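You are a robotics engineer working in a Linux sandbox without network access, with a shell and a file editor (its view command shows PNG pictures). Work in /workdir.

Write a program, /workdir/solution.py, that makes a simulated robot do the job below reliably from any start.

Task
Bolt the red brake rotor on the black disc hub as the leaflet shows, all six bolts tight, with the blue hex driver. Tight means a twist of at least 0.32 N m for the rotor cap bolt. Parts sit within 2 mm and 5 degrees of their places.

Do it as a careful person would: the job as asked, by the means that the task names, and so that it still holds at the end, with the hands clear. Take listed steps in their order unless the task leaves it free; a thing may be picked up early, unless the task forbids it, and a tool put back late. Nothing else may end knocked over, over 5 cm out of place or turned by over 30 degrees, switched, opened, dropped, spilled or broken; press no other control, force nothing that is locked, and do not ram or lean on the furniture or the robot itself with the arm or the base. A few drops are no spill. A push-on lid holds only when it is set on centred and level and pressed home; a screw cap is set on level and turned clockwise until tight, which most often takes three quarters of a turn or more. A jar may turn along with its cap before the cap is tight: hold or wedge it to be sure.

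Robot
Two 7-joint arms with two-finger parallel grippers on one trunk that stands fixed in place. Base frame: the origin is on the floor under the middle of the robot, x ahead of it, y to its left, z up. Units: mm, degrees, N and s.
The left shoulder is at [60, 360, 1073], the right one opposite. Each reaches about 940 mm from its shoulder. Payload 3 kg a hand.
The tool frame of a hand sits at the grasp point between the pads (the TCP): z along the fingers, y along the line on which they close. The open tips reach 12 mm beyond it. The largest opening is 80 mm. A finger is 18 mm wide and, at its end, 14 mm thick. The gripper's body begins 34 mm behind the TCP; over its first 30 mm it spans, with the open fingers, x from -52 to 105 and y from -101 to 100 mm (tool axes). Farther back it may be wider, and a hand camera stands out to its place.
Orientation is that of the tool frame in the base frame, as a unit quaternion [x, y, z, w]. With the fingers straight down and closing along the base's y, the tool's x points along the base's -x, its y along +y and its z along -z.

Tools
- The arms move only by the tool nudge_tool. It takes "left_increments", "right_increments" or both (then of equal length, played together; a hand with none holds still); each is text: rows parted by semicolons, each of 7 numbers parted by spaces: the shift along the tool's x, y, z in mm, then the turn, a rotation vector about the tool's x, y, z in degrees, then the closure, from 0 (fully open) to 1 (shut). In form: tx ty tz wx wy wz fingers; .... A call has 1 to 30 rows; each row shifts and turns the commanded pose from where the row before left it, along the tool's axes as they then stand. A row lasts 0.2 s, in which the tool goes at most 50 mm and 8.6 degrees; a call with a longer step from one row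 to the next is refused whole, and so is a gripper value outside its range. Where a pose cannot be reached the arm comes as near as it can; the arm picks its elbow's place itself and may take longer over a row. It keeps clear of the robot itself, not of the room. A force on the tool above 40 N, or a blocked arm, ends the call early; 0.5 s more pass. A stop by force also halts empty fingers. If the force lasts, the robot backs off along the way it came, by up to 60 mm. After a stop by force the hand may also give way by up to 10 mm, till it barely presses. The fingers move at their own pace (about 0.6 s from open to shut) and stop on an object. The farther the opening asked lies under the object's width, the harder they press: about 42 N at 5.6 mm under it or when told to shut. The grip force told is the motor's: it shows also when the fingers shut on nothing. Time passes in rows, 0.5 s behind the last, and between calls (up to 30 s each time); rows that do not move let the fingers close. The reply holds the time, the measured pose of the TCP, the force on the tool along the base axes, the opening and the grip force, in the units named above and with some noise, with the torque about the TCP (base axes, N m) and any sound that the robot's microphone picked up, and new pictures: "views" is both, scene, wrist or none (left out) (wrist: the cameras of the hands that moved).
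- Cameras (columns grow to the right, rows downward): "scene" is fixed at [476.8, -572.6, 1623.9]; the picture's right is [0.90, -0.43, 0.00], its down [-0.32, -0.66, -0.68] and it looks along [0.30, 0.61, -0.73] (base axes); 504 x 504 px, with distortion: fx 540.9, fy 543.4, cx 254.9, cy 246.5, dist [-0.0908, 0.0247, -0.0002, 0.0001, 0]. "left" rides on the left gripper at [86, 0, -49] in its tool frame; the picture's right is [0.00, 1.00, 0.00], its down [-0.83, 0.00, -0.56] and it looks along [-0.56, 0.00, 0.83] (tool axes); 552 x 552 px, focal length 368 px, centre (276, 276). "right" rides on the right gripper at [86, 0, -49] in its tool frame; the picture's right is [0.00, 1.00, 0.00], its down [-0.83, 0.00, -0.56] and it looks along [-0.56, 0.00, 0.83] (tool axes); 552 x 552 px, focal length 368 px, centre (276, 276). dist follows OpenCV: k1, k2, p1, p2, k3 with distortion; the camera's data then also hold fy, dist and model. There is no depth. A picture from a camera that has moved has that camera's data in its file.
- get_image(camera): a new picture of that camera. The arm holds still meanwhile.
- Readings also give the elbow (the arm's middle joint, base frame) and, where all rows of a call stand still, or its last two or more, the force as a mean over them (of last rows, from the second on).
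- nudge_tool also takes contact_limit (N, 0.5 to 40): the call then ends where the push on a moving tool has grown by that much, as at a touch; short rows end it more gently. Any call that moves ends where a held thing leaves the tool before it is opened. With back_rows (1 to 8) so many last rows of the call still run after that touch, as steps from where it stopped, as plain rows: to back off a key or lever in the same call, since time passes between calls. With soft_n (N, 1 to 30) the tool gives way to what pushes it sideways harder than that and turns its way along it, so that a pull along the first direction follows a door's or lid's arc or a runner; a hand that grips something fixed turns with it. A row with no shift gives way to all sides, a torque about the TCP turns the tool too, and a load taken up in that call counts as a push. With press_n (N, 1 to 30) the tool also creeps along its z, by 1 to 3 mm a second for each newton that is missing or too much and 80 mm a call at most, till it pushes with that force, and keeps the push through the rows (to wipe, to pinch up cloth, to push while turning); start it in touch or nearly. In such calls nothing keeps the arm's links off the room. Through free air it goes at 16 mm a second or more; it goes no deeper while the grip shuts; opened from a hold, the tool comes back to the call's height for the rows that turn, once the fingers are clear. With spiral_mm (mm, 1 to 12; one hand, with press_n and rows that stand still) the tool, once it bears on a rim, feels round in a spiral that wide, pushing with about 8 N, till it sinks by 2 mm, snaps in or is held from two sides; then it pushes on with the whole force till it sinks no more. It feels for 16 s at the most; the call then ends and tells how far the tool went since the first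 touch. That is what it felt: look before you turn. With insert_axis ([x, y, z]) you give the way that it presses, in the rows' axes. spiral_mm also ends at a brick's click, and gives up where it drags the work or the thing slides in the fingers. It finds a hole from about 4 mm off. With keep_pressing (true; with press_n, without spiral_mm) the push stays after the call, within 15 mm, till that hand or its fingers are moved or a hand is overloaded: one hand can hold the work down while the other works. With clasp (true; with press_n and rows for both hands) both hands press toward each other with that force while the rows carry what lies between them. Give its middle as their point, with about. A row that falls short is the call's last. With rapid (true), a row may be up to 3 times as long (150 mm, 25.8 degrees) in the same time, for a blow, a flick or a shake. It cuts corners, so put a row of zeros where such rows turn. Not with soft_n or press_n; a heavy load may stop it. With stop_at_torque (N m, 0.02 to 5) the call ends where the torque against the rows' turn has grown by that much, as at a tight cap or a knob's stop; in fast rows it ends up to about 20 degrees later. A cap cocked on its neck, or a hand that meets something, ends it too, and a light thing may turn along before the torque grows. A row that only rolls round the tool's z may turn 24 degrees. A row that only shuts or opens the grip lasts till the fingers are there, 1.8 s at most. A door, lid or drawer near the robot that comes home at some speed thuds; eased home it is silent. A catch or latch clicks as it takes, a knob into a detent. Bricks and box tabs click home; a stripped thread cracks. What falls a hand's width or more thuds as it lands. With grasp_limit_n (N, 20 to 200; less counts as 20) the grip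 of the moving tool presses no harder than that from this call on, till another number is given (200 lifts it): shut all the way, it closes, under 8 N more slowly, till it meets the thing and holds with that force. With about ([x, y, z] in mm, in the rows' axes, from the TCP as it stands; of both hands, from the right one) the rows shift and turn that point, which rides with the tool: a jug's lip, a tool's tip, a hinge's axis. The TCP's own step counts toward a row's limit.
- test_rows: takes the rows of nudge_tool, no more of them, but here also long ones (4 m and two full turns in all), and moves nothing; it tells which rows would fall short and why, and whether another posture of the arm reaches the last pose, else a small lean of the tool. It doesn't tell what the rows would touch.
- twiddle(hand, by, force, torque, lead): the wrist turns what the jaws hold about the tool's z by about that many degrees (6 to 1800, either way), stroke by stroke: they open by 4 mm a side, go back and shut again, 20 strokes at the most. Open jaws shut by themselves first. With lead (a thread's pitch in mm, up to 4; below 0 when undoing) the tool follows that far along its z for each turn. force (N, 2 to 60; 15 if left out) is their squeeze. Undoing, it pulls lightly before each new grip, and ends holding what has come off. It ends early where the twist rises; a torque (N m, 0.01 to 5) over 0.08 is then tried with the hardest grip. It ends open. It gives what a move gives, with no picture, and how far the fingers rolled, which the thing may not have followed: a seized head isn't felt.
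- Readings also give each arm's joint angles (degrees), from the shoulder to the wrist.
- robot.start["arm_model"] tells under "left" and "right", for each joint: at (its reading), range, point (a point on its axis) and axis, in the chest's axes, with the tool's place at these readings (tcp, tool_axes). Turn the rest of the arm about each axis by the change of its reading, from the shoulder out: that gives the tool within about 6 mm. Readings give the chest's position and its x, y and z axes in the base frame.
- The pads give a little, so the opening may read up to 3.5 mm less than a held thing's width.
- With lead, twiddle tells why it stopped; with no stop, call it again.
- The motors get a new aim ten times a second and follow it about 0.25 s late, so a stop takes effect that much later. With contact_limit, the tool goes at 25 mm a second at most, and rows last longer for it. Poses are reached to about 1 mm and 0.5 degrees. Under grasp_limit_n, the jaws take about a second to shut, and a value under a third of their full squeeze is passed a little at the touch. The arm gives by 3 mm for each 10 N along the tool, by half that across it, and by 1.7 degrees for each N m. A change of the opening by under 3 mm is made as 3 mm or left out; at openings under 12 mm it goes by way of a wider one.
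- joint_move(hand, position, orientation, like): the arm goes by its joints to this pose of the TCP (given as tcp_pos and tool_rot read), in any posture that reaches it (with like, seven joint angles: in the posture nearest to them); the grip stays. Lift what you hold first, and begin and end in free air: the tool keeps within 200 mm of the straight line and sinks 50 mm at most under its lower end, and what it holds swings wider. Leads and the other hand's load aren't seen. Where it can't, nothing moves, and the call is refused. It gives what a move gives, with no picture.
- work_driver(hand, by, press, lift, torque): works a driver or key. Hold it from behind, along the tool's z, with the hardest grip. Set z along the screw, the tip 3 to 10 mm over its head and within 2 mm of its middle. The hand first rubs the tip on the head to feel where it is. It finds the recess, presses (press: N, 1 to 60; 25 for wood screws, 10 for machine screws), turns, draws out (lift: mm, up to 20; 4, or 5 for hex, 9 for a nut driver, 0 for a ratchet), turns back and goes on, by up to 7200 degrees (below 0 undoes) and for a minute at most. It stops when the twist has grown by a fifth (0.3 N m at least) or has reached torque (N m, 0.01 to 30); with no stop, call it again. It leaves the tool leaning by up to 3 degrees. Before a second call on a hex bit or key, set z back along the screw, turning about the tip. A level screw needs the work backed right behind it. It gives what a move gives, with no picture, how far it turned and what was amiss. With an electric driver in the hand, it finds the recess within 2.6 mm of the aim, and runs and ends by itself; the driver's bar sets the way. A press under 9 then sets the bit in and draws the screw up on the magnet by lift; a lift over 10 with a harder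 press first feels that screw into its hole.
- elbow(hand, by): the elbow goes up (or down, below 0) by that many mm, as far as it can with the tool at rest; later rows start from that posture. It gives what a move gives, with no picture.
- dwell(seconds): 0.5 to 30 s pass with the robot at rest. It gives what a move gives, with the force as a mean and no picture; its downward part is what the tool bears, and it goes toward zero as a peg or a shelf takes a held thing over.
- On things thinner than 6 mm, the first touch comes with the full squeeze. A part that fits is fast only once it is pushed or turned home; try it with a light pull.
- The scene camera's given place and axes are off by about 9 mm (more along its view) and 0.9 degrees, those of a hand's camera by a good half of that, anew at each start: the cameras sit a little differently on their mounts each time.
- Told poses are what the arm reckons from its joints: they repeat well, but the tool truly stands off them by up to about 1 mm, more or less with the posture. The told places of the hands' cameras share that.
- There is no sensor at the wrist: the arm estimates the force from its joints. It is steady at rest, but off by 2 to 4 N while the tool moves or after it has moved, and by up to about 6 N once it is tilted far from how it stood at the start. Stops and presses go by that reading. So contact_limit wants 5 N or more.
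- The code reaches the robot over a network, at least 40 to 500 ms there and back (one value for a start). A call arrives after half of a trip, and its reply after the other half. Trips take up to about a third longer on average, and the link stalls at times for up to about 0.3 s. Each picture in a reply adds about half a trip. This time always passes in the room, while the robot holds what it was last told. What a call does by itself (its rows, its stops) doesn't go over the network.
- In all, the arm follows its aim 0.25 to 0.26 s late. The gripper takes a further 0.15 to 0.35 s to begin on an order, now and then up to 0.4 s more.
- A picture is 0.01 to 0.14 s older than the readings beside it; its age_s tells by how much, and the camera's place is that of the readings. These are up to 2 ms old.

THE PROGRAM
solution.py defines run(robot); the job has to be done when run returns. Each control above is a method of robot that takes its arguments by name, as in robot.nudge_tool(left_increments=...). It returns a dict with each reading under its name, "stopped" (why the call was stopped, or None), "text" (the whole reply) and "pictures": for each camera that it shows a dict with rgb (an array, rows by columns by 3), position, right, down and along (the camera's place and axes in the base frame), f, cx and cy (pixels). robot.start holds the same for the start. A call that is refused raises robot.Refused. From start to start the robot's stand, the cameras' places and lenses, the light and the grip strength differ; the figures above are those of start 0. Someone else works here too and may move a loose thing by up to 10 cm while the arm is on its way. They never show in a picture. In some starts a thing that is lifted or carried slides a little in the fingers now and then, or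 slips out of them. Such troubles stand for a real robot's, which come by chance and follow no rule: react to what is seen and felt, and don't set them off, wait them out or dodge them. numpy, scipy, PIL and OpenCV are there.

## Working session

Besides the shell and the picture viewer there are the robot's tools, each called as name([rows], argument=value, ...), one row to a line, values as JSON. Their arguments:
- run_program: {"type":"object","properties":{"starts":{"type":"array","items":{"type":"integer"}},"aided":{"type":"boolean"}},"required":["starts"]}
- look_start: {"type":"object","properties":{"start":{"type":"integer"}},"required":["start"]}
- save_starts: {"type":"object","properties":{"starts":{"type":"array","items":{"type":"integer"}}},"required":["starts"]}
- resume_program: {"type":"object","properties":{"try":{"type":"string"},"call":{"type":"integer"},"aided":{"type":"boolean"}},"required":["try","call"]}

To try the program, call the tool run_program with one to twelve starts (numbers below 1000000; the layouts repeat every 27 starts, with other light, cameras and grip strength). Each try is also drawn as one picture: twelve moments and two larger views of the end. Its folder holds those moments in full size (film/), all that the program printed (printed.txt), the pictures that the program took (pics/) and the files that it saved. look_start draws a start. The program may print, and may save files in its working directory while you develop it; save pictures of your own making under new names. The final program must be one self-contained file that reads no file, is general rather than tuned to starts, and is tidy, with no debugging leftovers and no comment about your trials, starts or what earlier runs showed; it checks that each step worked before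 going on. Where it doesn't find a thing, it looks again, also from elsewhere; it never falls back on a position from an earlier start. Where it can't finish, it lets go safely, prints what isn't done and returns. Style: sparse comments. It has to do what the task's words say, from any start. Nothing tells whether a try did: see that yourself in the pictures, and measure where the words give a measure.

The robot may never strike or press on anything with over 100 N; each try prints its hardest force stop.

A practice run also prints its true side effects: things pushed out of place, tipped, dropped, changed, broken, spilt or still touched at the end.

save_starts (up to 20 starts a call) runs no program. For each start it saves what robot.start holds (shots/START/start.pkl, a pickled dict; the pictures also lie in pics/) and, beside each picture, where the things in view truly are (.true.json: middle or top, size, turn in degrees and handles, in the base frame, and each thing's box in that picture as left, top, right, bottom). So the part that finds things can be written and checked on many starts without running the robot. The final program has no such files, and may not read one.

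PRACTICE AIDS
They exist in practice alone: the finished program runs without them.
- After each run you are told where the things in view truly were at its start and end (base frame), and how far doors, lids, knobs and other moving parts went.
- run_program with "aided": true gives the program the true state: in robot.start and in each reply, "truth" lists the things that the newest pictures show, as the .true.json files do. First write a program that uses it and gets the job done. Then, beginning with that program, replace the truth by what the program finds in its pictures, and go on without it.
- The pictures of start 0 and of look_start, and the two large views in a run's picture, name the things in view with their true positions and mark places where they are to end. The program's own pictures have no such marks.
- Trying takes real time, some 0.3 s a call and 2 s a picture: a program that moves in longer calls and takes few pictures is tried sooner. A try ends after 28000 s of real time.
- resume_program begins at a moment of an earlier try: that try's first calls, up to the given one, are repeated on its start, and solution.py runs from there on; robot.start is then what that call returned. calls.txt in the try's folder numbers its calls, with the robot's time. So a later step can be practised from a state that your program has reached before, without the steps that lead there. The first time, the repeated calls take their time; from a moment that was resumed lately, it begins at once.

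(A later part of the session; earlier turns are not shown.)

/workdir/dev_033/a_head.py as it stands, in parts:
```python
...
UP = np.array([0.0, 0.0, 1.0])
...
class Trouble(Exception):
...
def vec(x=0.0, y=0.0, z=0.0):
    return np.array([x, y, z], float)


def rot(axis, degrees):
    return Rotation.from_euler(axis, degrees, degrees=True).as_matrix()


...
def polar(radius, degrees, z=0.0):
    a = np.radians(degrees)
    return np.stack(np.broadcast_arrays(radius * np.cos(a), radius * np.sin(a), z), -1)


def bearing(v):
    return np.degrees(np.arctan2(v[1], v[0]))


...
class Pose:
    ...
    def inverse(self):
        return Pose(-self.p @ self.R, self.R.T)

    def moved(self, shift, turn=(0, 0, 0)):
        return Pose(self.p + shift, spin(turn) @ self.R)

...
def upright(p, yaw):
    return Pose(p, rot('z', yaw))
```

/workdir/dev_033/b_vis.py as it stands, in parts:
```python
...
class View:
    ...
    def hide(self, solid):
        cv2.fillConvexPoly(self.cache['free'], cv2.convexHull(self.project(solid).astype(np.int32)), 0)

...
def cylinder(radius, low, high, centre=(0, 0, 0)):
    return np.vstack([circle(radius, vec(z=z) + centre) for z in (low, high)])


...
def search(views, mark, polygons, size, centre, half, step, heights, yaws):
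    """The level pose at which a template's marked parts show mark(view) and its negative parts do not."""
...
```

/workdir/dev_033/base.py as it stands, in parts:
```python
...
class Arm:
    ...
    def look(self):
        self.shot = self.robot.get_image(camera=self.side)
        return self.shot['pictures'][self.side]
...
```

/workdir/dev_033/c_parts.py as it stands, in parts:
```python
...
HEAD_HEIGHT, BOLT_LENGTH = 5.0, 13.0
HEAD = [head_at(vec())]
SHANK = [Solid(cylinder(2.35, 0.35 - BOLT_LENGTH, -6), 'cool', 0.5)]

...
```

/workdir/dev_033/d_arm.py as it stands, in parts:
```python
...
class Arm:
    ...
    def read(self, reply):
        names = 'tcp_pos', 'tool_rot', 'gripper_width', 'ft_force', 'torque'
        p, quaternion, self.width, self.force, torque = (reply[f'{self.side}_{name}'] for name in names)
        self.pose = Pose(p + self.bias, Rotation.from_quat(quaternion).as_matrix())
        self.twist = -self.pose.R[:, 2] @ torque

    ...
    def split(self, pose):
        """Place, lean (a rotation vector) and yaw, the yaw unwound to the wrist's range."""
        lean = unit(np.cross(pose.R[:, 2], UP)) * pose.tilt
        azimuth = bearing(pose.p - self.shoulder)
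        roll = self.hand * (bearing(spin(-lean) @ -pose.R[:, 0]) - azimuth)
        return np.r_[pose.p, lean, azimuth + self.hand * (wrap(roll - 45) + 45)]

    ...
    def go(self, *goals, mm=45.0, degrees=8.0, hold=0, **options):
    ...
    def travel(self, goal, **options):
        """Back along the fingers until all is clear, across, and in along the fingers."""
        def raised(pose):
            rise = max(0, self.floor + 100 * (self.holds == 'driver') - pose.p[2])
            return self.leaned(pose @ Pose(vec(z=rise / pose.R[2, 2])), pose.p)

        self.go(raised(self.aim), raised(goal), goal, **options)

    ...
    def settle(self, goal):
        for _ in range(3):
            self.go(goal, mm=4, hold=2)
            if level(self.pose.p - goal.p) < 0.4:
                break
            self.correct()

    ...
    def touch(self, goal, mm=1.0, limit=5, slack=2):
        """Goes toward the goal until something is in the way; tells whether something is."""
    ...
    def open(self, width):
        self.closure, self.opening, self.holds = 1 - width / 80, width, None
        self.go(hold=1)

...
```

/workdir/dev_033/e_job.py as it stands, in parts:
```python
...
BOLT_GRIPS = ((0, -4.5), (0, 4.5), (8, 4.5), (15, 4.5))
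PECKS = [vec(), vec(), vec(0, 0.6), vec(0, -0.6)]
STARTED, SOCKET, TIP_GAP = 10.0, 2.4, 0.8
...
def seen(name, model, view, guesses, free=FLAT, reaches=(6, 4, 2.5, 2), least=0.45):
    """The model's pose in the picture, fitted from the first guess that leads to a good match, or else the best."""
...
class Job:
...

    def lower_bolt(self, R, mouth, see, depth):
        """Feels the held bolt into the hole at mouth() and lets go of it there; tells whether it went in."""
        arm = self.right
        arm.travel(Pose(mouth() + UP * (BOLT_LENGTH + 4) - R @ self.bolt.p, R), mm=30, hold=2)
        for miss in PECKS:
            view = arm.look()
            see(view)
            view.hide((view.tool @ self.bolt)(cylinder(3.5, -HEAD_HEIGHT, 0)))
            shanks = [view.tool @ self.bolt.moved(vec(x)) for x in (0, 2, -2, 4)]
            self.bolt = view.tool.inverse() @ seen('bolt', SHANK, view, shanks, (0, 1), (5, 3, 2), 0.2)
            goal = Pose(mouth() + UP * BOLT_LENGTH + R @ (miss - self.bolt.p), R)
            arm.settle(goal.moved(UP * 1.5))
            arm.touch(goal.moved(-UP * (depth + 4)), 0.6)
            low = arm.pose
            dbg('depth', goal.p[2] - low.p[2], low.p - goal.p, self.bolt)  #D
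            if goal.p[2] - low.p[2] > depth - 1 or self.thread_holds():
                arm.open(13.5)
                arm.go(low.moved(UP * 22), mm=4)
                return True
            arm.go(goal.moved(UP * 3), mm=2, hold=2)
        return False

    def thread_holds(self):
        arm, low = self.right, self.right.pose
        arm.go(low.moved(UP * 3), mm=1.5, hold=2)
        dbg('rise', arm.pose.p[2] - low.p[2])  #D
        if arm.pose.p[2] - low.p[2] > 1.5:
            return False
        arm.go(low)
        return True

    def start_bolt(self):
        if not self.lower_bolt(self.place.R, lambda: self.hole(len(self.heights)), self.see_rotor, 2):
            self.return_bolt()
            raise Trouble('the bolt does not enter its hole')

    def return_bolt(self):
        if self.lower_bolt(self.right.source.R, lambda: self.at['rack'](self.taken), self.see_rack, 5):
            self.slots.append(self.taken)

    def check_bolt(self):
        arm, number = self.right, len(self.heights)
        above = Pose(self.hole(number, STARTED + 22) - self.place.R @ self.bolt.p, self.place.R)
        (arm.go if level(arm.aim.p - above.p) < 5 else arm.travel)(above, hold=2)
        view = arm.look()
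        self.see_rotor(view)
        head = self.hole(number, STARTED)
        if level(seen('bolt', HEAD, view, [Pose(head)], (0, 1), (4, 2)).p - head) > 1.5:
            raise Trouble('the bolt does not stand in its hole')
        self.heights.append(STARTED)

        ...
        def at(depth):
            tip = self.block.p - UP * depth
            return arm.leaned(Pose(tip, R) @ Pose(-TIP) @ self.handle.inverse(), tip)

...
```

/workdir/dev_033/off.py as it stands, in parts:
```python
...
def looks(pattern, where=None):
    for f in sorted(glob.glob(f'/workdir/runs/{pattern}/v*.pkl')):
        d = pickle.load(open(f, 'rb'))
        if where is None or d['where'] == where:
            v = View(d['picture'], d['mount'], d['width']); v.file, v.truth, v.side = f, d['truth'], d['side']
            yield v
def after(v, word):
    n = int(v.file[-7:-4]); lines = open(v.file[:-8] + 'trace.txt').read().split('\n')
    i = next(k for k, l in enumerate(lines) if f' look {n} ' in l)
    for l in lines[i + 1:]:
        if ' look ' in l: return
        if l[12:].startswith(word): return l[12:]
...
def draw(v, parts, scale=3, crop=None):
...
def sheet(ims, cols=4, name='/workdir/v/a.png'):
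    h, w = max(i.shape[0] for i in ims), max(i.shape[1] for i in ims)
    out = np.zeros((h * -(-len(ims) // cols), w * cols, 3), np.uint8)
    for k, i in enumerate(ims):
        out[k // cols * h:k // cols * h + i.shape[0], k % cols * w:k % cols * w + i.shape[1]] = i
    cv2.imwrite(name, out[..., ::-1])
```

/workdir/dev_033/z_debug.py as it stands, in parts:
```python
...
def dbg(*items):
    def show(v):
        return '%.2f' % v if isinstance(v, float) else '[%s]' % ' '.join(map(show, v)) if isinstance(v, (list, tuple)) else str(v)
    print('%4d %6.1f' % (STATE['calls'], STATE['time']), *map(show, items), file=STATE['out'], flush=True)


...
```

```bash
cd /workdir; grep -n "#####" runs/033_start127/trace.txt | head -3; n=$(grep -n "#####" runs/033_start127/trace.txt | head -1 | cut -d: -f1); sed -n "$((n-110)),$((n+3))p" runs/033_start127/trace.txt | cut -c1-210
```

```text
275: 172  271.8 ##### TROUBLE the bolt does not enter its hole
429: 256  391.0 ##### TROUBLE the bolt does not enter its hole
446: 261  396.0 ##### TROUBLE the bolt is not in the fingers
 111  187.7 seen bolt <755.79 -21.83 941.14 y0.00 t0.00> 1.00 moved [-0.26 -0.05  0.  ] tried 0
 111  187.7 ===== check_bolt
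 111  187.7 plan 0 -4.50 32.25
 112  188.8     r go 1 <759.19 -20.02 970.20 y26.82 t0.36> e [-0.11 -0.   -0.15] f [0.90 0.50 -0.20] tw -0.07 w 13.70 g 0.10  
 113  195.4     r go 30 <635.89 -214.62 855.20 y179.66 t0.26> e [ 0.06  1.42 -0.2 ] f [1.00 0.10 1.00] tw -0.03 w 13.70 g 0.00  
 114  196.4     r go 2 <635.49 -215.72 855.40 y179.66 t0.26> e [-0.34  0.32 -0.  ] f [0.90 0.30 0.60] tw -0.04 w 13.70 g 0.00  
 115  196.4     look 32 e [-0.41  0.63  0.13] [ 0.17 -0.02 -0.17] bias [0.85 0.03 0.26]
 115  196.4 seen rack <640.25 -202.05 826.60 y-0.15 t0.00> 0.78 moved [-0.12  0.    0.  ] tried 0
 115  196.4 seen bolt <640.36 -216.03 831.60 y0.00 t0.00> 0.90 moved [0.14 0.02 0.  ] tried 0
 116  198.1     r go 4 <635.65 -215.27 842.36 y179.54 t0.23> e [-0.2   0.75 -0.04] f [2.00 0.30 0.70] tw 0.19 w 13.70 g 0.10  
 117  200.5     r go 11 <635.75 -215.67 839.26 y179.54 t0.16> e [0. 0. 0.] f [0.90 0.30 0.50] tw 0.20 w 13.70 g 0.20 stopped in row 9 (right hand): the force on the tool changed by as much as was asked; the com
 118  202.2     r go 7 <635.35 -215.77 839.26 y-179.89 t0.16> e [0. 0. 0.] f [1.30 0.60 0.50] tw 0.18 w 13.70 g 0.10 stopped in row 6 (right hand): the force on the tool changed by as much as was asked; the com
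 118  202.2 felt [-0.5   0.25 -0.14]
 119  203.1     r go 1 <636.45 -216.17 840.26 y-179.89 t0.11> e [ 1.1 -0.4  0.2] f [1.50 0.40 0.60] tw 0.06 w 13.70 g 0.00  
 120  204.1     r go 1 <636.35 -216.27 840.26 y-179.89 t0.11> e [ 1.  -0.5  0.2] f [1.40 0.30 0.60] tw 0.06 w 6.70 g 39.90  
 121  204.9     r go 1 <636.35 -216.27 840.26 y-179.89 t0.11> e [ 1.  -0.5  0.2] f [1.40 0.30 0.60] tw 0.05 w 6.70 g 40.10  
 122  206.5     r go 5 <636.05 -215.77 853.46 y-179.89 t0.11> e [0.7 0.  0.4] f [0.40 1.20 0.10] tw -0.16 w 6.70 g 39.90  
 122  206.5 ===== take_bolt
 123  210.4     r go 16 <714.95 -17.77 956.06 y146.90 t0.26> e [ 0.32 -0.1  -0.07] f [0.50 0.10 0.60] tw 0.10 w 6.30 g 39.90  
 124  210.4     look 33 e [ 0.54  0.05 -0.28] [ 0.07 -0.33 -0.13] bias [0.96 0.1  0.16]
 124  210.4         TRUE rotor cap bolt [718.00 -19.00 940.00] -123.00 0 [934.00 947.00]
 124  210.4 seen rotor <736.64 -31.71 931.38 y-29.90 t0.00> 0.69 moved [0.18 0.09 0.24] tried 0
 124  210.4 seen bolt <717.38 -19.12 947.87 y-0.13 t0.34> 1.00 moved [-1.2   0.67  0.  ] tried 0
 125  211.9     r go 3 <715.86 -17.90 954.16 y147.01 t0.36> e [-0.15  0.36  0.29] f [0.50 0.90 1.40] tw 0.13 w 6.30 g 40.20  
 126  213.6     r go 13 <715.76 -17.90 954.16 y146.90 t0.36> e [0. 0. 0.] f [0.20 0.60 0.70] tw 0.12 w 6.30 g 40.80 stopped in row 5 (right hand): the force on the tool changed by as much as was asked; the comm
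 126  213.6 depth -1.79 [-0.25  0.36  1.79] <-2.63 -0.09 7.99 y147.09 t0.00>
 127  215.0     r go 4 <716.36 -18.20 957.26 y147.01 t0.36> e [ 0.6 -0.3  0.1] f [-0.40 0.70 1.50] tw 0.03 w 6.30 g 40.40  
 127  215.0 rise 3.10
 128  216.3     r go 3 <717.16 -18.50 955.26 y147.37 t0.11> e [ 1.15 -0.24 -0.11] f [-0.10 0.70 1.50] tw 0.05 w 6.30 g 39.90  
 129  216.3     look 34 e [ 1.26 -0.27 -0.04] [0.08 0.01 0.34] bias [1.02 0.09 0.19]
 129  216.3         TRUE rotor cap bolt [720.00 -19.00 940.00] -123.00 0 [933.00 946.00]
 129  216.3 seen rotor <736.70 -31.78 931.41 y-29.88 t0.00> 0.69 moved [ 0.05 -0.07  0.03] tried 0
 129  216.3 seen bolt <719.45 -20.02 947.33 y0.34 t0.08> 1.00 moved [ 0.01 -0.01  0.  ] tried 0
 130  217.7     r go 3 <716.22 -18.61 954.19 y147.37 t0.16> e [ 0.16 -0.29  0.29] f [-0.70 1.20 3.00] tw 0.11 w 6.30 g 39.90  
 131  219.8     r go 13 <716.12 -18.61 954.19 y147.37 t0.23> e [0. 0. 0.] f [-1.10 1.10 1.80] tw 0.11 w 6.30 g 39.90 stopped in row 7 (right hand): the force on the tool changed by as much as was asked; the com
 131  219.8 depth -1.79 [ 0.06 -0.29  1.79] <-2.64 -0.10 7.99 y147.09 t0.00>
 132  221.2     r go 4 <716.22 -18.71 957.69 y147.37 t0.11> e [ 0.1 -0.1  0.5] f [-1.90 1.10 0.10] tw -0.05 w 6.30 g 39.80  
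 132  221.2 rise 3.50
 133  222.4     r go 3 <716.02 -18.71 955.59 y146.90 t0.11> e [-0.04 -0.39  0.19] f [-1.00 0.60 0.30] tw 0.06 w 6.30 g 39.80  
 134  222.4     look 35 e [-0.21 -0.36  0.21] [ 0.08  0.02 -0.18] bias [0.93 0.1  0.21]
 134  222.4         TRUE rotor cap bolt [719.00 -20.00 940.00] -123.00 0 [934.00 947.00]
 134  222.4 seen rotor <736.25 -31.66 931.44 y-29.89 t0.00> 0.71 moved [-0.45  0.12  0.03] tried 0
 134  222.4 seen bolt <718.00 -20.19 947.62 y-0.18 t0.08> 1.00 moved [-0. -0.  0.] tried 0
 135  223.9     r go 3 <715.63 -17.10 953.41 y146.90 t0.23> e [-0.31  0.6  -0.53] f [-0.70 1.00 0.20] tw 0.11 w 6.30 g 39.90  
 136  225.2     r go 3 <715.93 -17.20 953.51 y146.90 t0.34> e [-0.01  0.5  -0.43] f [-2.30 1.70 0.00] tw 0.11 w 6.30 g 40.00  
 137  226.4     r go 3 <716.03 -17.20 953.51 y146.90 t0.34> e [ 0.09  0.5  -0.43] f [-2.20 1.80 0.10] tw 0.11 w 6.30 g 40.20  
 138  227.9     r go 13 <715.03 -17.60 952.31 y146.90 t0.26> e [0. 0. 0.] f [-4.20 1.50 0.20] tw 0.12 w 5.90 g 40.10 stopped in row 4 (right hand): the force on the tool changed by as much as was asked; the com
 139  229.6     r go 10 <715.13 -17.70 952.31 y147.26 t0.23> e [0. 0. 0.] f [-3.60 2.20 0.30] tw 0.11 w 5.90 g 40.10 stopped in row 5 (right hand): the force on the tool changed by as much as was asked; the com
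 139  229.6 depth 0.13 [-0.81  0.   -0.13] <-2.64 -0.10 7.99 y147.09 t0.00>
 140  231.1     r go 4 <716.03 -18.50 955.41 y147.23 t0.00> e [ 0.9 -0.8  0.1] f [-0.80 1.50 -0.40] tw -0.06 w 6.30 g 39.40  
 140  231.1 rise 3.10
 141  232.3     r go 3 <717.23 -17.90 955.51 y147.37 t0.00> e [ 1.29 -0.2   0.07] f [-0.30 1.10 0.00] tw 0.00 w 5.90 g 40.20  
 142  232.3     look 36 e [ 1.36 -0.1   0.24] [-0.05 -0.02  0.21] bias [0.96 0.15 0.29]
 142  232.3         TRUE red brake rotor [736.00 -30.00 931.00] -89.00 0 [930.00 932.00]
 142  232.3         TRUE rotor cap bolt [719.00 -19.00 939.00] -123.00 1 [932.00 945.00]
 142  232.3 seen rotor <737.09 -31.91 931.70 y-28.84 t0.00> 0.68 moved [ 0.84 -0.25  0.26] tried 0
 142  232.3 seen bolt <717.73 -18.18 947.68 y0.21 t0.06> 1.00 moved [-1.74  1.14  0.  ] tried 0
 143  233.9     r go 3 <717.76 -20.35 955.49 y146.76 t0.11> e [0.12 0.09 1.3 ] f [0.00 2.00 1.70] tw -0.00 w 5.90 g 40.20  
 144  235.6     r go 13 <717.66 -20.65 955.39 y146.76 t0.00> e [0. 0. 0.] f [0.20 0.90 -0.40] tw 0.00 w 5.90 g 40.30 stopped in row 5 (right hand): the force on the tool changed by as much as was asked; the com
 144  235.6 depth -2.70 [ 0.02 -0.21  2.7 ] <-0.56 -0.08 7.99 y147.09 t0.00>
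 145  237.0     r go 4 <717.66 -20.75 958.39 y146.76 t0.00> e [ 0.  -0.1  0. ] f [0.90 -0.30 -0.40] tw -0.17 w 5.90 g 39.90  
 145  237.0 rise 3.00
 146  238.4     r go 4 <717.96 -20.55 956.29 y147.26 t0.00> e [ 0.32 -0.11  0.6 ] f [0.70 0.00 0.50] tw 0.02 w 5.90 g 39.60  
 147  242.2     r go 16 <641.66 -216.35 850.69 y-179.54 t0.32> e [ 2.01 -0.36 -0.91] f [0.80 1.40 1.00] tw 0.28 w 5.90 g 40.20  
 148  242.2     look 37 e [ 1.58 -0.45 -0.98] [ 0.05 -0.28  0.37] bias [0.75 0.11 0.25]
 148  242.2         TRUE red brake rotor [736.00 -30.00 931.00] -88.00 0 [930.00 932.00]
 148  242.2         TRUE rotor cap bolt [644.00 -215.00 834.00] -89.00 1 [828.00 841.00]
 148  242.2 seen rack <640.39 -202.29 826.60 y-0.19 t0.00> 0.64 moved [ 0.14 -0.24  0.  ] tried 0
 148  242.2 seen bolt <641.84 -216.64 842.63 y33.39 t0.32> 1.00 moved [ 0.01 -0.15  0.  ] tried 0
 149  243.7     r go 3 <640.45 -215.79 850.05 y-179.54 t0.41> e [0.67 0.29 0.96] f [0.50 0.90 3.70] tw 0.27 w 5.90 g 40.20  
 150  245.0     r go 3 <640.65 -215.89 850.05 y179.89 t0.36> e [0.87 0.19 0.96] f [0.60 0.90 5.50] tw 0.26 w 5.90 g 40.10  
 151  246.2     r go 3 <640.15 -215.69 850.05 y180.00 t0.00> e [0.37 0.39 0.96] f [1.80 1.60 4.00] tw 0.16 w 5.90 g 39.80  
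 152  247.8     r go 19 <640.05 -215.59 850.05 y180.00 t0.11> e [0. 0. 0.] f [1.30 0.80 0.10] tw 0.17 w 5.90 g 39.50 stopped in row 5 (right hand): the force on the tool changed by as much as was asked; the com
 152  247.8 depth -2.46 [0.27 0.49 2.46] <-0.57 -0.23 7.99 y147.09 t0.00>
 153  249.2     r go 4 <639.65 -216.19 852.55 y179.89 t0.11> e [-0.4 -0.6 -0.5] f [1.10 0.00 0.00] tw 0.04 w 5.90 g 40.40  
 153  249.2 rise 2.50
 154  250.6     r go 4 <639.55 -216.49 850.65 y179.89 t0.11> e [-0.23 -0.41  0.06] f [0.00 -0.60 0.40] tw 0.18 w 5.90 g 40.10  
 155  250.6     look 38 e [-0.   -0.39 -0.04] [-0.17  0.03 -0.13] bias [0.86 0.12 0.2 ]
 155  250.6         TRUE rotor cap bolt [643.00 -215.00 834.00] -90.00 0 [828.00 841.00]
 155  250.6 seen rack <640.36 -202.35 826.60 y-0.17 t0.00> 0.71 moved [-0.02 -0.06  0.  ] tried 0
 155  250.6 seen bolt <640.50 -216.69 842.56 y32.89 t0.07> 1.00 moved [0.16 0.02 0.  ] tried 0
 156  252.1     r go 3 <639.36 -216.18 849.80 y-179.77 t0.32> e [-0.23 -0.02  0.71] f [0.80 -1.90 3.10] tw 0.13 w 5.90 g 40.20  
 157  253.7     r go 18 <639.16 -216.08 849.80 y-179.66 t0.23> e [0. 0. 0.] f [-0.30 -0.90 1.30] tw 0.11 w 5.90 g 40.00 stopped in row 5 (right hand): the force on the tool changed by as much as was asked; the 
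 157  253.7 depth -2.21 [-0.43  0.08  2.21] <-0.73 -0.21 7.99 y147.09 t0.00>
 158  255.1     r go 4 <639.56 -215.98 852.20 y-179.66 t0.26> e [ 0.4  0.1 -0.6] f [0.20 -0.40 0.30] tw 0.02 w 5.90 g 40.10  
 158  255.1 rise 2.40
 159  256.5     r go 4 <639.36 -215.98 850.80 y-179.66 t0.26> e [-0.23  0.18  0.21] f [0.60 -0.40 1.00] tw 0.15 w 5.90 g 40.00  
 160  256.5     look 39 e [-0.27 -0.25  0.12] [ 0.1  -0.14  0.22] bias [ 0.84 -0.1   0.16]
 160  256.5         TRUE rotor cap bolt [642.00 -214.00 834.00] -90.00 0 [828.00 841.00]
 160  256.5 seen rack <640.34 -202.44 826.60 y-0.16 t0.00> 0.68 moved [-0.02 -0.09  0.  ] tried 0
 160  256.5 seen bolt <640.08 -216.60 842.73 y33.24 t0.26> 1.00 moved [ 0.01 -0.01  0.  ] tried 0
 161  258.0     r go 3 <639.44 -216.20 849.96 y179.77 t0.26> e [-0.12 -0.56  0.86] f [0.80 -0.60 3.30] tw 0.15 w 5.90 g 39.90  
 162  259.2     r go 3 <639.84 -215.70 849.96 y-179.77 t0.11> e [ 0.28 -0.06  0.86] f [2.10 0.00 3.30] tw 0.14 w 5.90 g 40.30  
 163  260.7     r go 18 <639.64 -215.50 849.86 y-179.89 t0.16> e [0. 0. 0.] f [2.00 0.40 0.90] tw 0.15 w 5.90 g 40.10 stopped in row 4 (right hand): the force on the tool changed by as much as was asked; the co
 163  260.7 depth -2.26 [0.08 0.14 2.26] <-0.74 -0.22 7.99 y147.09 t0.00>
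 164  262.1     r go 4 <639.84 -215.80 852.66 y-179.89 t0.16> e [ 0.2 -0.3 -0.2] f [1.40 -0.10 0.00] tw 0.02 w 6.30 g 40.00  
 164  262.1 rise 2.80
 165  263.6     r go 4 <639.74 -215.90 850.66 y-179.89 t0.41> e [ 0.18 -0.26  0.06] f [0.80 0.20 0.40] tw 0.10 w 6.30 g 40.00  
 166  263.6     look 40 e [ 0.26 -0.03  0.  ] [ 0.18 -0.26  0.08] bias [0.88 0.02 0.13]
 166  263.6         TRUE rotor cap bolt [643.00 -214.00 834.00] -90.00 0 [828.00 841.00]
 166  263.6 seen rack <640.60 -202.06 826.60 y-0.13 t0.00> 0.68 moved [0.26 0.38 0.  ] tried 0
 166  263.6 seen bolt <640.61 -215.85 842.61 y33.10 t0.40> 1.00 moved [ 0.01 -0.01  0.  ] tried 0
 167  265.1     r go 3 <640.28 -216.58 849.63 y-179.77 t0.11> e [ 0.46 -0.13  0.54] f [0.60 1.40 3.50] tw 0.09 w 5.90 g 40.30  
 168  266.3     r go 3 <640.28 -216.68 849.63 y-179.77 t0.11> e [ 0.46 -0.23  0.54] f [0.60 1.20 3.80] tw 0.09 w 5.90 g 39.80  
 169  267.5     r go 3 <639.88 -216.48 849.63 y-179.89 t0.16> e [ 0.06 -0.03  0.54] f [2.00 -0.40 3.90] tw 0.06 w 6.30 g 39.80  
 170  268.9     r go 18 <639.68 -216.28 849.83 y-179.77 t0.16> e [0. 0. 0.] f [0.20 0.40 1.60] tw 0.04 w 6.30 g 40.10 stopped in row 4 (right hand): the force on the tool changed by as much as was asked; the co
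 170  268.9 depth -2.24 [-0.14  0.17  2.24] <-0.75 -0.23 7.99 y147.09 t0.00>
 171  270.4     r go 4 <639.68 -216.98 852.43 y-179.89 t0.41> e [ 0.  -0.7 -0.4] f [0.00 1.00 -0.30] tw -0.15 w 6.30 g 40.00  
 171  270.4 rise 2.60
 172  271.8     r go 4 <639.68 -216.68 851.03 y-179.77 t0.41> e [-0.14 -0.23  0.44] f [-1.10 1.40 0.30] tw -0.03 w 6.30 g 40.00  
 172  271.8 ##### TROUBLE the bolt does not enter its hole
 172  271.8 ===== trouble
 173  271.8         NOW red brake rotor [736.00 -30.00 931.00] -88.00 0 [930.00 932.00]
 173  271.8         NOW rotor cap bolt [643.00 -215.00 834.00] -90.00 0 [828.00 841.00]
```

```bash
cd /workdir; cat > dev/t40.py <<'E'
import sys; sys.path.insert(0,'/workdir/dev')
from off import *
rows=[]
for d in sorted(glob.glob('/workdir/runs/03[23]_start*')):
    L=open(d+'/trace.txt').read().split('\n')
    for i,l in enumerate(L):
        if '===== take_bolt' in l:
            w0=float(re.search(r' w (\S+)',L[i-1]).group(1))
            for j in range(i+1,min(i+30,len(L))):
                if '#####' in L[j]: break
                if 'seen bolt' in L[j] and 'mv' not in locals():
                    mv=np.array(re.search(r'moved \[(.*?)\]',L[j]).group(1).split(),float)
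                    k=[x for x in L[i+1:j] if ' r go' in x][-1]
                    yaw=float(re.search(r' y(\S+) t',k).group(1)); w1=float(re.search(r' w (\S+)',k).group(1)); tilt=float(re.search(r' t(\S+)>',k).group(1))
                    dx=rot('z',yaw).T@mv
                if L[j][12:].startswith('depth'):
                    dep=float(L[j].split()[3]); x=float(re.search(r'<(\S+)',L[j]).group(1))
                    rows.append((d[-12:],dx[0],-dx[1],dep,x,w0,w1,tilt)); break
            locals().pop('mv',None)
a=np.array([r[1:] for r in rows])
ok=a[:,2]>1
print(ok.sum(),a[ok].mean(0),a[ok].std(0))
print(np.corrcoef(a[ok][:,[0,2,3]].T))
for s in (a[:,3]<0,a[:,3]>0): print(a[ok&s].mean(0),a[ok&s].std(0))
for r in rows:
    if r[3]<1 or abs(r[1])>.9 or abs(r[5]-r[6])>.25: print(r[0],np.array(r[1:]))
E
python3 dev/t40.py
```

```text
79 [ 0.14 -0.03  2.14 -2.72  7.02  7.01  0.52] [0.62 0.17 0.35 3.02 0.23 0.23 1.47]
[[ 1.   -0.02  0.07]
 [-0.02  1.   -0.14]
 [ 0.07 -0.14  1.  ]]
[ 0.18 -0.03  2.16 -3.94  7.02  7.02  0.23] [0.58 0.17 0.32 0.91 0.23 0.23 0.15]
[-0.06  0.01  2.02  4.1   6.98  6.98  2.15] [0.78 0.2  0.46 0.8  0.23 0.23 3.31]
032_start113 [ 1.21 -0.22  2.06 -1.96  7.    7.    0.36]
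032_start113 [ 1.17 -0.19  2.48 -1.64  7.    7.    0.23]
032_start121 [ 0.18  0.14 -0.93 -3.9   7.3   6.9   0.26]
033_start123 [ 0.74  0.14 -2.1   5.15  6.9   6.4   0.23]
033_start124 [ 1.2  -0.21  2.35 -3.64  7.1   7.1   0.16]
033_start124 [ 1.23 -0.32  1.86 -3.29  6.8   6.8   0.8 ]
033_start124 [1.15 0.19 2.55 4.9  7.1  7.1  0.26]
033_start127 [ 1.    0.19  2.01 -3.64  6.7   6.7   0.34]
033_start127 [ 1.37 -0.09 -1.79 -2.63  6.7   6.3   0.26]
033_start129 [-1.11  0.09  1.86 -6.22  7.    7.    0.36]
033_start129 [-1.09  0.28  2.5  -5.51  7.    7.    0.23]
033_start129 [-1.19  0.04  1.6  -5.88  6.8   6.8   0.11]
033_start129 [-1.36 -0.01  1.76  3.23  7.    7.    0.32]
033_start129 [-0.93 -0.46  1.82  3.3   6.8   6.8   7.65]
033_start130 [-1.08  0.21  2.48 -5.74  7.2   7.2   0.23]
033_start131 [ 0.82 -0.11 -1.08 -3.82  6.7   6.7   0.34]
033_start132 [-1.02  0.96  0.44 -5.41  7.2   6.1   0.11]
033_start133 [ 0.91  0.17  3.04 -3.6   7.2   7.2   0.23]
033_start133 [ 1.08  0.14  2.05 -3.31  7.2   7.2   0.16]
033_start133 [ 1.32 -0.02  2.14 -3.55  7.2   7.2   0.11]
```

```bash
cd /workdir; cat > dev/t41.py <<'E'
import sys; sys.path.insert(0,'/workdir/dev')
from off import *
ims=[]
for run,ns in (('033_start127',(30,33,34,36)),('033_start123',None),('033_start132',None),('032_start121',None)):
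    vs=list(looks(run,'lower_bolt')) or list(looks(run,'start_bolt'))
    print(run,[v.file[-7:-4] for v in vs])
    for v in vs[:12]:
        t=[t for t in v.truth if 'bolt' in t['name'] and abs(t['centre'][2]-v.tool.p[2]+15)<6]
        print(v.file[-7:-4],v.width,v.tool,[(np.round(v.tool.inverse()(t['centre']),1),t['tilt'],t['foot_top_z']) for t in t], after(v,' depth'))
    sel={'033_start127':[1,2,3,5],'033_start123':[0,1,2,3],'033_start132':[0,1,2,3],'032_start121':[0,1,2,3]}[run]
    for k in sel:
        v=vs[k]; ims.append(draw(v,[],4,(v.tool(vec(0,0,16)),45)))
sheet(ims,4)
E
python3 dev/t41.py
```

```text
033_start127 ['027', '030', '033', '034', '035', '036', '037', '038', '039', '040', '053', '054', '055', '056', '057', '058', '059', '060']Traceback (most recent call last):
  File "/workdir/dev/t41.py", line 9, in <module>
    print(v.file[-7:-4],v.width,v.tool,[(np.round(v.tool.inverse()(t['centre']),1),t['tilt'],t['foot_top_z']) for t in t], after(v,' depth'))
                        ^^^^^^^
AttributeError: 'View' object has no attribute 'width'
```

View /workdir/v/a.png

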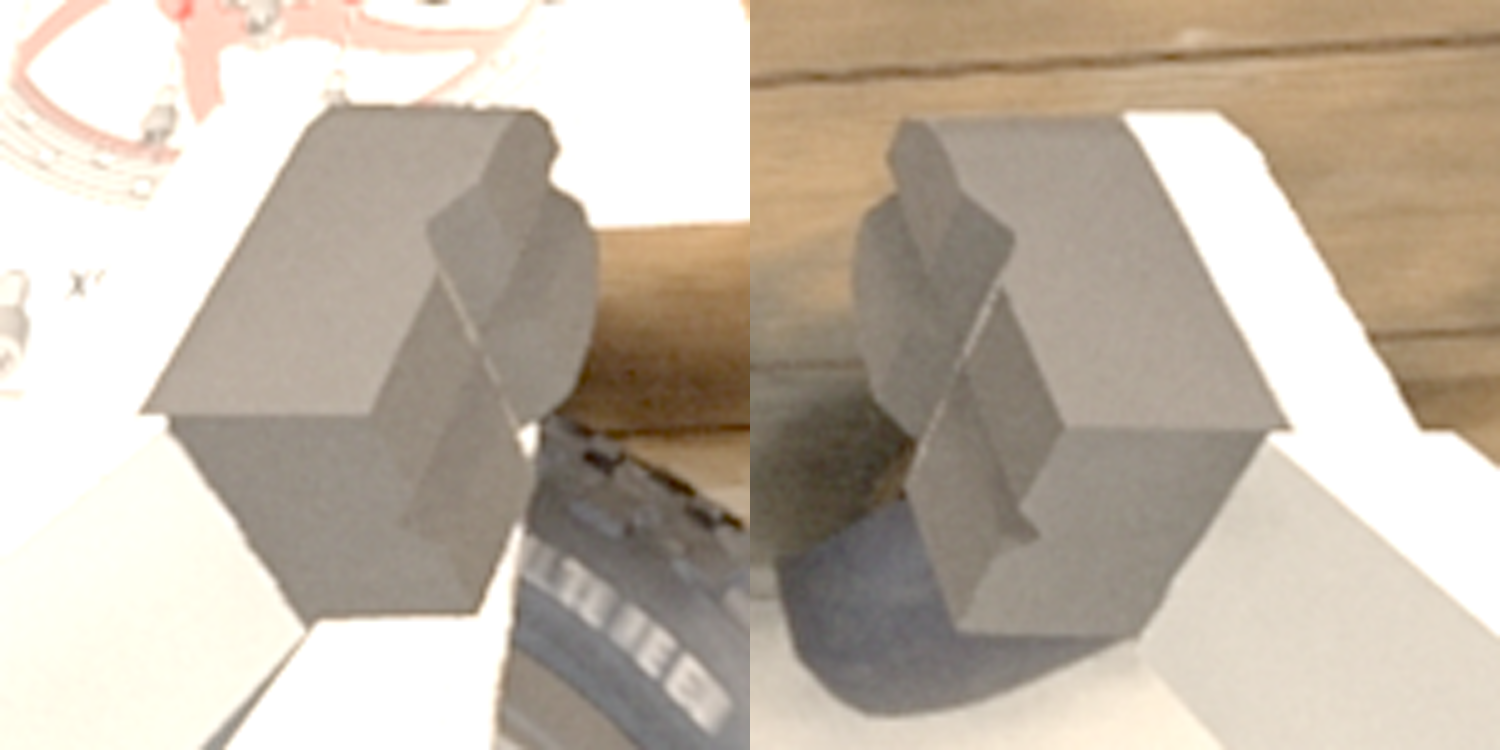

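```bash
cd /workdir; sed -i 's/v.width/v.opening/; s/, after(v,. depth.))/)/' dev/t41.py; python3 dev/t41.py | cut -c1-170
```

```text
033_start127 ['027', '030', '033', '034', '035', '036', '037', '038', '039', '040', '053', '054', '055', '056', '057', '058', '059', '060']
027 7.0 <735.37 -58.98 958.00 y-93.11 t0.51> [(array([-6.9,  0.9, 14. ]), 1, [938.0, 951.0])]
030 6.7 <762.42 -20.24 954.67 y26.88 t0.33> [(array([-5.1, -1.8, 13.7]), 0, [935.0, 948.0]), (array([-39.6,  15.5,  18.9]), 0, [929.0, 942.0])]
033 6.3 <715.18 -17.62 955.85 y146.96 t0.34> [(array([-3.1,  0.3, 15.9]), 0, [934.0, 947.0]), (array([-34.6,  19.6,  20.1]), 0, [929.0, 942.0]), (array([-34.4, -18.6,  19
034 6.3 <717.27 -18.53 955.33 y147.43 t0.08> [(array([-2.6,  1.1, 15.3]), 0, [933.0, 946.0]), (array([-32.6,  19. ,  19.3]), 0, [929.0, 942.0]), (array([-32.1, -19.2,  19
035 6.3 <715.84 -18.68 955.62 y146.91 t0.08> [(array([-3.4,  0.6, 15.6]), 0, [934.0, 947.0]), (array([-33.5,  20.3,  19.6]), 0, [929.0, 942.0]), (array([-33.4, -18. ,  19
036 5.9 <717.30 -17.80 955.67 y147.31 t0.06> [(array([-2.1, -0.1, 16.7]), 1, [932.0, 945.0]), (array([-32.9,  18.5,  19.7]), 0, [929.0, 942.0]), (array([-32.5, -19.8,  19
037 5.9 <641.23 -216.43 850.62 y-179.52 t0.32> [(array([-2.7,  1.4, 16.6]), 1, [828.0, 841.0])]
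038 5.9 <639.77 -216.47 850.55 y179.99 t0.07> [(array([-3.2,  1.5, 16.5]), 0, [828.0, 841.0])]
039 5.9 <639.32 -216.41 850.72 y-179.66 t0.26> [(array([-2.7,  2.3, 16.7]), 0, [828.0, 841.0])]
040 6.3 <639.82 -215.66 850.60 y-179.81 t0.40> [(array([-3.1,  1.6, 16.6]), 0, [828.0, 841.0])]
053 5.9 <717.92 -20.27 956.52 y147.11 t0.45> [(array([-2. ,  0.6, 16.5]), 1, [933.0, 946.0]), (array([-30.9,  20.5,  20.6]), 0, [929.0, 942.0]), (array([-30.6, -17.8,  20
054 5.9 <717.87 -21.07 955.92 y147.15 t0.32> [(array([-2.4,  0.4, 16.9]), 1, [933.0, 946.0]), (array([-30.7,  21.1,  19.7]), 0, [929.0, 942.0]), (array([-30.4, -17.2,  19
033_start123 ['048', '051', '052', '053', '054']
048 7.4 <721.03 -16.21 956.65 y-62.15 t0.25> [(array([-4.3,  1.2, 15.6]), 0, [935.0, 948.0])]
051 6.4 <724.24 29.97 956.74 y-122.43 t0.21> [(array([ 4.5, -0.2, 16.7]), 0, [934.0, 947.0]), (array([ 39.9, -19.1,  20.8]), 0, [929.0, 942.0])]
052 6.4 <723.64 30.07 955.84 y-122.44 t0.18> [(array([ 4.3, -0.7, 16.8]), 0, [933.0, 946.0]), (array([ 39.7, -19.7,  19.9]), 0, [929.0, 942.0])]
053 6.2 <723.68 31.47 956.75 y-122.07 t0.37> [(array([ 5.3, -0.1, 17.7]), 0, [932.0, 945.0]), (array([ 41.1, -20.2,  20.5]), 0, [929.0, 942.0])]
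054 6.2 <723.74 32.88 956.89 y-122.05 t0.24> [(array([ 5.5, -0.2, 17.9]), 1, [932.0, 945.0]), (array([ 42.2, -20.8,  21.1]), 0, [929.0, 942.0])]
033_start132 ['028', '029', '030', '031', '032', '033', '034', '035', '048', '049', '050', '051', '052', '053', '054', '055']
028 6.1 <658.16 23.51 956.09 y-92.53 t0.21> [(array([-5.6, -0.6, 15.1]), 1, [935.0, 948.0])]
029 6.1 <660.38 22.77 953.93 y-92.81 t0.48> [(array([-6.2, -0.2, 15. ]), 1, [932.0, 945.0])]
030 6.1 <659.89 24.04 954.13 y-92.41 t0.04> [(array([-7. , -0.8, 15.1]), 0, [932.0, 945.0])]
031 6.1 <659.14 23.97 954.31 y-92.41 t0.38> [(array([-7. , -0.5, 15.3]), 1, [932.0, 946.0])]
032 6.1 <685.93 -224.96 849.96 y-150.18 t0.39> [(array([-7.1,  0.4, 15. ]), 1, [828.0, 841.0])]
033 6.1 <687.54 -224.37 849.75 y-150.18 t0.39> [(array([-6.8,  1.1, 15.8]), 1, [828.0, 841.0])]
034 6.1 <686.55 -222.95 849.42 y-150.36 t0.01> [(array([-6.7,  0.7, 15.4]), 0, [828.0, 841.0])]
035 6.1 <685.79 -222.60 849.65 y-149.86 t0.74> [(array([-7.5,  0.9, 14.7]), 1, [828.0, 841.0])]
048 6.1 <657.63 25.29 955.88 y-92.48 t0.15> [(array([-6.8, -0.1, 14.9]), 0, [934.0, 947.0])]
049 6.1 <657.62 26.36 954.42 y-92.49 t0.40> [(array([-6.6, -0.2, 15.4]), 0, [933.0, 946.0])]
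050 6.1 <657.58 25.54 954.92 y-91.97 t0.39> [(array([-6.4, -0.3, 15.9]), 0, [933.0, 946.0])]
051 6.1 <656.42 25.59 954.99 y-92.46 t0.37> [(array([-6.4, -0.4, 15. ]), 0, [933.0, 946.0])]
032_start121 ['028', '029', '032', '035', '036', '045', '048', '051']
028 7.3 <699.50 17.03 957.04 y-93.68 t0.10> [(array([-5.9,  0.9, 15. ]), 0, [935.0, 949.0])]
029 6.9 <698.75 15.62 955.83 y-93.71 t0.11> [(array([-5.4,  0.1, 14.8]), 0, [934.0, 947.0])]
032 7.3 <724.68 51.78 957.13 y25.96 t0.36> [(array([-4.9, -0.4, 15.2]), 1, [936.0, 949.0])]
035 6.9 <681.28 56.13 956.55 y145.75 t0.24> [(array([-4.2,  0.3, 14.6]), 1, [935.0, 948.0]), (array([-35.6,  18.1,  20.7]), 0, [929.0, 942.0]), (array([-34.9, -19.9,  20.
036 6.9 <680.45 56.41 955.81 y145.74 t0.38> [(array([-4.4,  0.1, 14.8]), 0, [934.0, 947.0]), (array([-36.7,  18.4,  19.5]), 0, [929.0, 942.0]), (array([-35.9, -19.6,  19.
045 7.3 <703.64 67.86 956.28 y-94.60 t0.07> [(array([ 2.9,  0.4, 15.3]), 0, [935.0, 948.0])]
048 7.3 <722.02 28.46 957.10 y-34.66 t0.34> [(array([-4.7,  0.2, 15.1]), 0, [936.0, 949.0])]
051 7.3 <678.04 31.95 957.24 y-154.22 t0.24> [(array([-3.6,  0.6, 15.2]), 0, [936.0, 949.0])]
```

View /workdir/v/a.png

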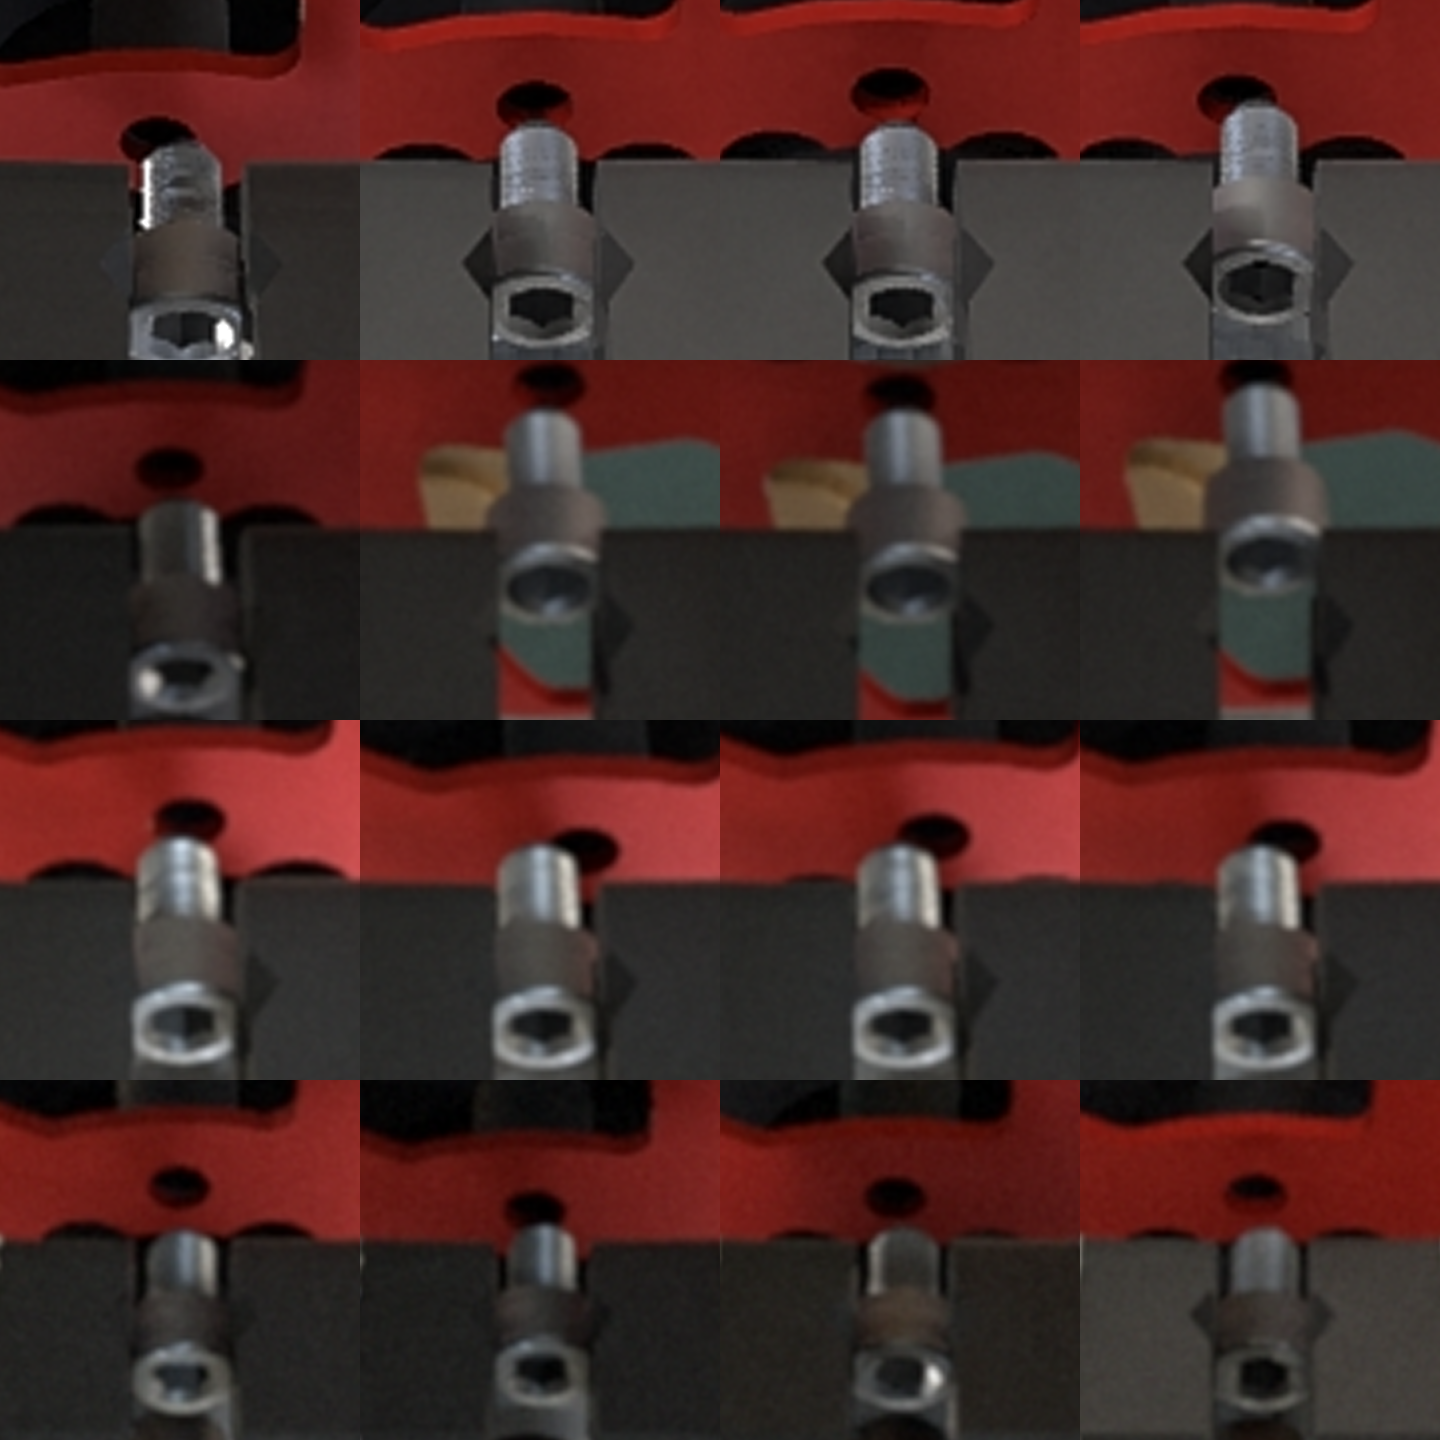

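```bash
cd /workdir; python3 - <<'E'
import re
p='dev/e_job.py'; s=open(p).read()
a=s.index('    def lower_bolt('); b=s.index('    def check_bolt(')
s=s[:a]+'''    def lower_bolt(self, R, mouth, see, depth):
        """Feels the held bolt into the hole at mouth() and lets go of it there; tells whether it went in."""
        arm = self.right

        def tip_at(point):
            return Pose(mouth()(point) + UP * BOLT_LENGTH - R @ self.bolt.p, R)

        arm.travel(tip_at(BESIDE + UP * 7), mm=30, hold=2)
        for miss in PECKS:
            # The bolt may have slid in the fingers; resting beside the hole, its tip shows exactly where it is.
            arm.go(tip_at(BESIDE + UP * 5), mm=4)
            if not arm.touch(tip_at(BESIDE - UP * 6), 0.6):
                return False
            view = arm.look()
            see(view)
            dbg('flat', tip_at(vec()).p[2] - view.tool.p[2], arm.width)  #D
            self.see_bolt(view, mouth().p[2])
            arm.go(arm.aim.moved(UP * 3), mm=2)
            arm.settle(tip_at(miss + UP * 2.5))
            arm.touch(tip_at(miss - UP * (depth + 3)), 0.6)
            dbg('depth', view.tool.p[2] - arm.pose.p[2], arm.pose.p - tip_at(miss).p, self.bolt)  #D
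            if view.tool.p[2] - arm.pose.p[2] > depth - 1.4:
                arm.open(13.5)
                arm.go(arm.pose.moved(UP * 22), mm=4)
                return True
            arm.go(tip_at(miss + UP * 5), mm=2, hold=1)
        return False

    def see_bolt(self, view, ground):
        bolt = view.tool @ self.bolt
        bolt.p[2] = ground + BOLT_LENGTH
        view.hide(bolt(cylinder(3.5, -HEAD_HEIGHT, 0)))
        shanks = [bolt.moved(polar(x, view.tool.yaw)) for x in (0, -2, 2, -4)]
        self.bolt = view.tool.inverse() @ seen('bolt', SHANK, view, shanks, (0, 1), (5, 3, 2), 0.2)

    def start_bolt(self):
        def mouth():
            hole = self.hole(len(self.heights))
            return upright(hole, bearing(hole - self.at['rotor'].p))

        if not self.lower_bolt(self.place.R, mouth, self.see_rotor, 3):
            self.return_bolt()
            raise Trouble('the bolt does not enter its hole')

    def return_bolt(self):
        if self.lower_bolt(self.right.source.R, lambda: self.at['rack'] @ Pose(self.taken), self.see_rack, 6):
            self.slots.append(self.taken)

'''+s[b:]
s=s.replace("PECKS = [vec(), vec(), vec(0, 0.6), vec(0, -0.6)]","PECKS, BESIDE = [vec(), vec(), vec(0.7), vec(-0.7)], vec(0, 7)")
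open(p,'w').write(s)
p='dev/c_parts.py'; s=open(p).read()
s=s.replace("0.35 - BOLT_LENGTH, -6)","1.25 - BOLT_LENGTH, -6)")
open(p,'w').write(s)
E
ls runs/033_start127/state* runs/033_start132/state* runs/033_start123/state* | head -40; cat dev/e10.py
```

```text
runs/033_start123/state_0033_survey.pkl
runs/033_start123/state_0050_move_hub.pkl
runs/033_start123/state_0061_trouble.pkl
runs/033_start123/state_0096_survey.pkl
runs/033_start123/state_0113_move_hub.pkl
runs/033_start123/state_0149_mount_rotor.pkl
runs/033_start123/state_0159_take_bolt.pkl
runs/033_start123/state_0166_start_bolt.pkl
runs/033_start123/state_0168_check_bolt.pkl
runs/033_start123/state_0178_take_bolt.pkl
runs/033_start123/state_0208_trouble.pkl
runs/033_start123/state_0238_survey.pkl
runs/033_start123/state_0240_trouble.pkl
runs/033_start123/state_0270_survey.pkl
runs/033_start123/state_0272_trouble.pkl
runs/033_start123/state_0302_survey.pkl
runs/033_start123/state_0304_trouble.pkl
runs/033_start123/state_0334_survey.pkl
runs/033_start123/state_0336_trouble.pkl
runs/033_start127/state_0033_survey.pkl
runs/033_start127/state_0069_mount_rotor.pkl
runs/033_start127/state_0079_take_bolt.pkl
runs/033_start127/state_0088_start_bolt.pkl
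runs/033_start127/state_0090_check_bolt.pkl
runs/033_start127/state_0100_take_bolt.pkl
runs/033_start127/state_0109_start_bolt.pkl
runs/033_start127/state_0111_check_bolt.pkl
runs/033_start127/state_0122_take_bolt.pkl
runs/033_start127/state_0172_trouble.pkl
runs/033_start127/state_0201_survey.pkl
runs/033_start127/state_0256_trouble.pkl
runs/033_start127/state_0261_trouble.pkl
runs/033_start127/state_0291_survey.pkl
runs/033_start127/state_0293_trouble.pkl
runs/033_start127/state_0323_survey.pkl
runs/033_start127/state_0325_trouble.pkl
runs/033_start127/state_0355_survey.pkl
runs/033_start127/state_0357_trouble.pkl
runs/033_start132/state_0033_survey.pkl
runs/033_start132/state_0050_move_hub.pkl
def run(robot):
    L, R = Arm(robot, 'left'), Arm(robot, 'right')
    print(robot.start['arm_model']['right'])
    # right hand points to +y, left camera looks at its underside
    R.grip=1-16/80
    Rr=rot('x',80)@DOWN
    R.go([520,-130,1200],Rr,hold=2); snap(R,'right')
    Rl=rot('z',-90)@rot('y',-46)@DOWN
    L.go(L.cp+[0,60,0],Rl)
    view(L, R.cp, 330, Rl, 'under')
    R.go([520,-130,1200],rot('z',0)@DOWN,hold=2); snap(R,'right')
    snap(L,'side')
    R.go([520,-130,1200],rot('z',90)@DOWN,hold=2); snap(R,'right')
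    snap(L,'back')
```

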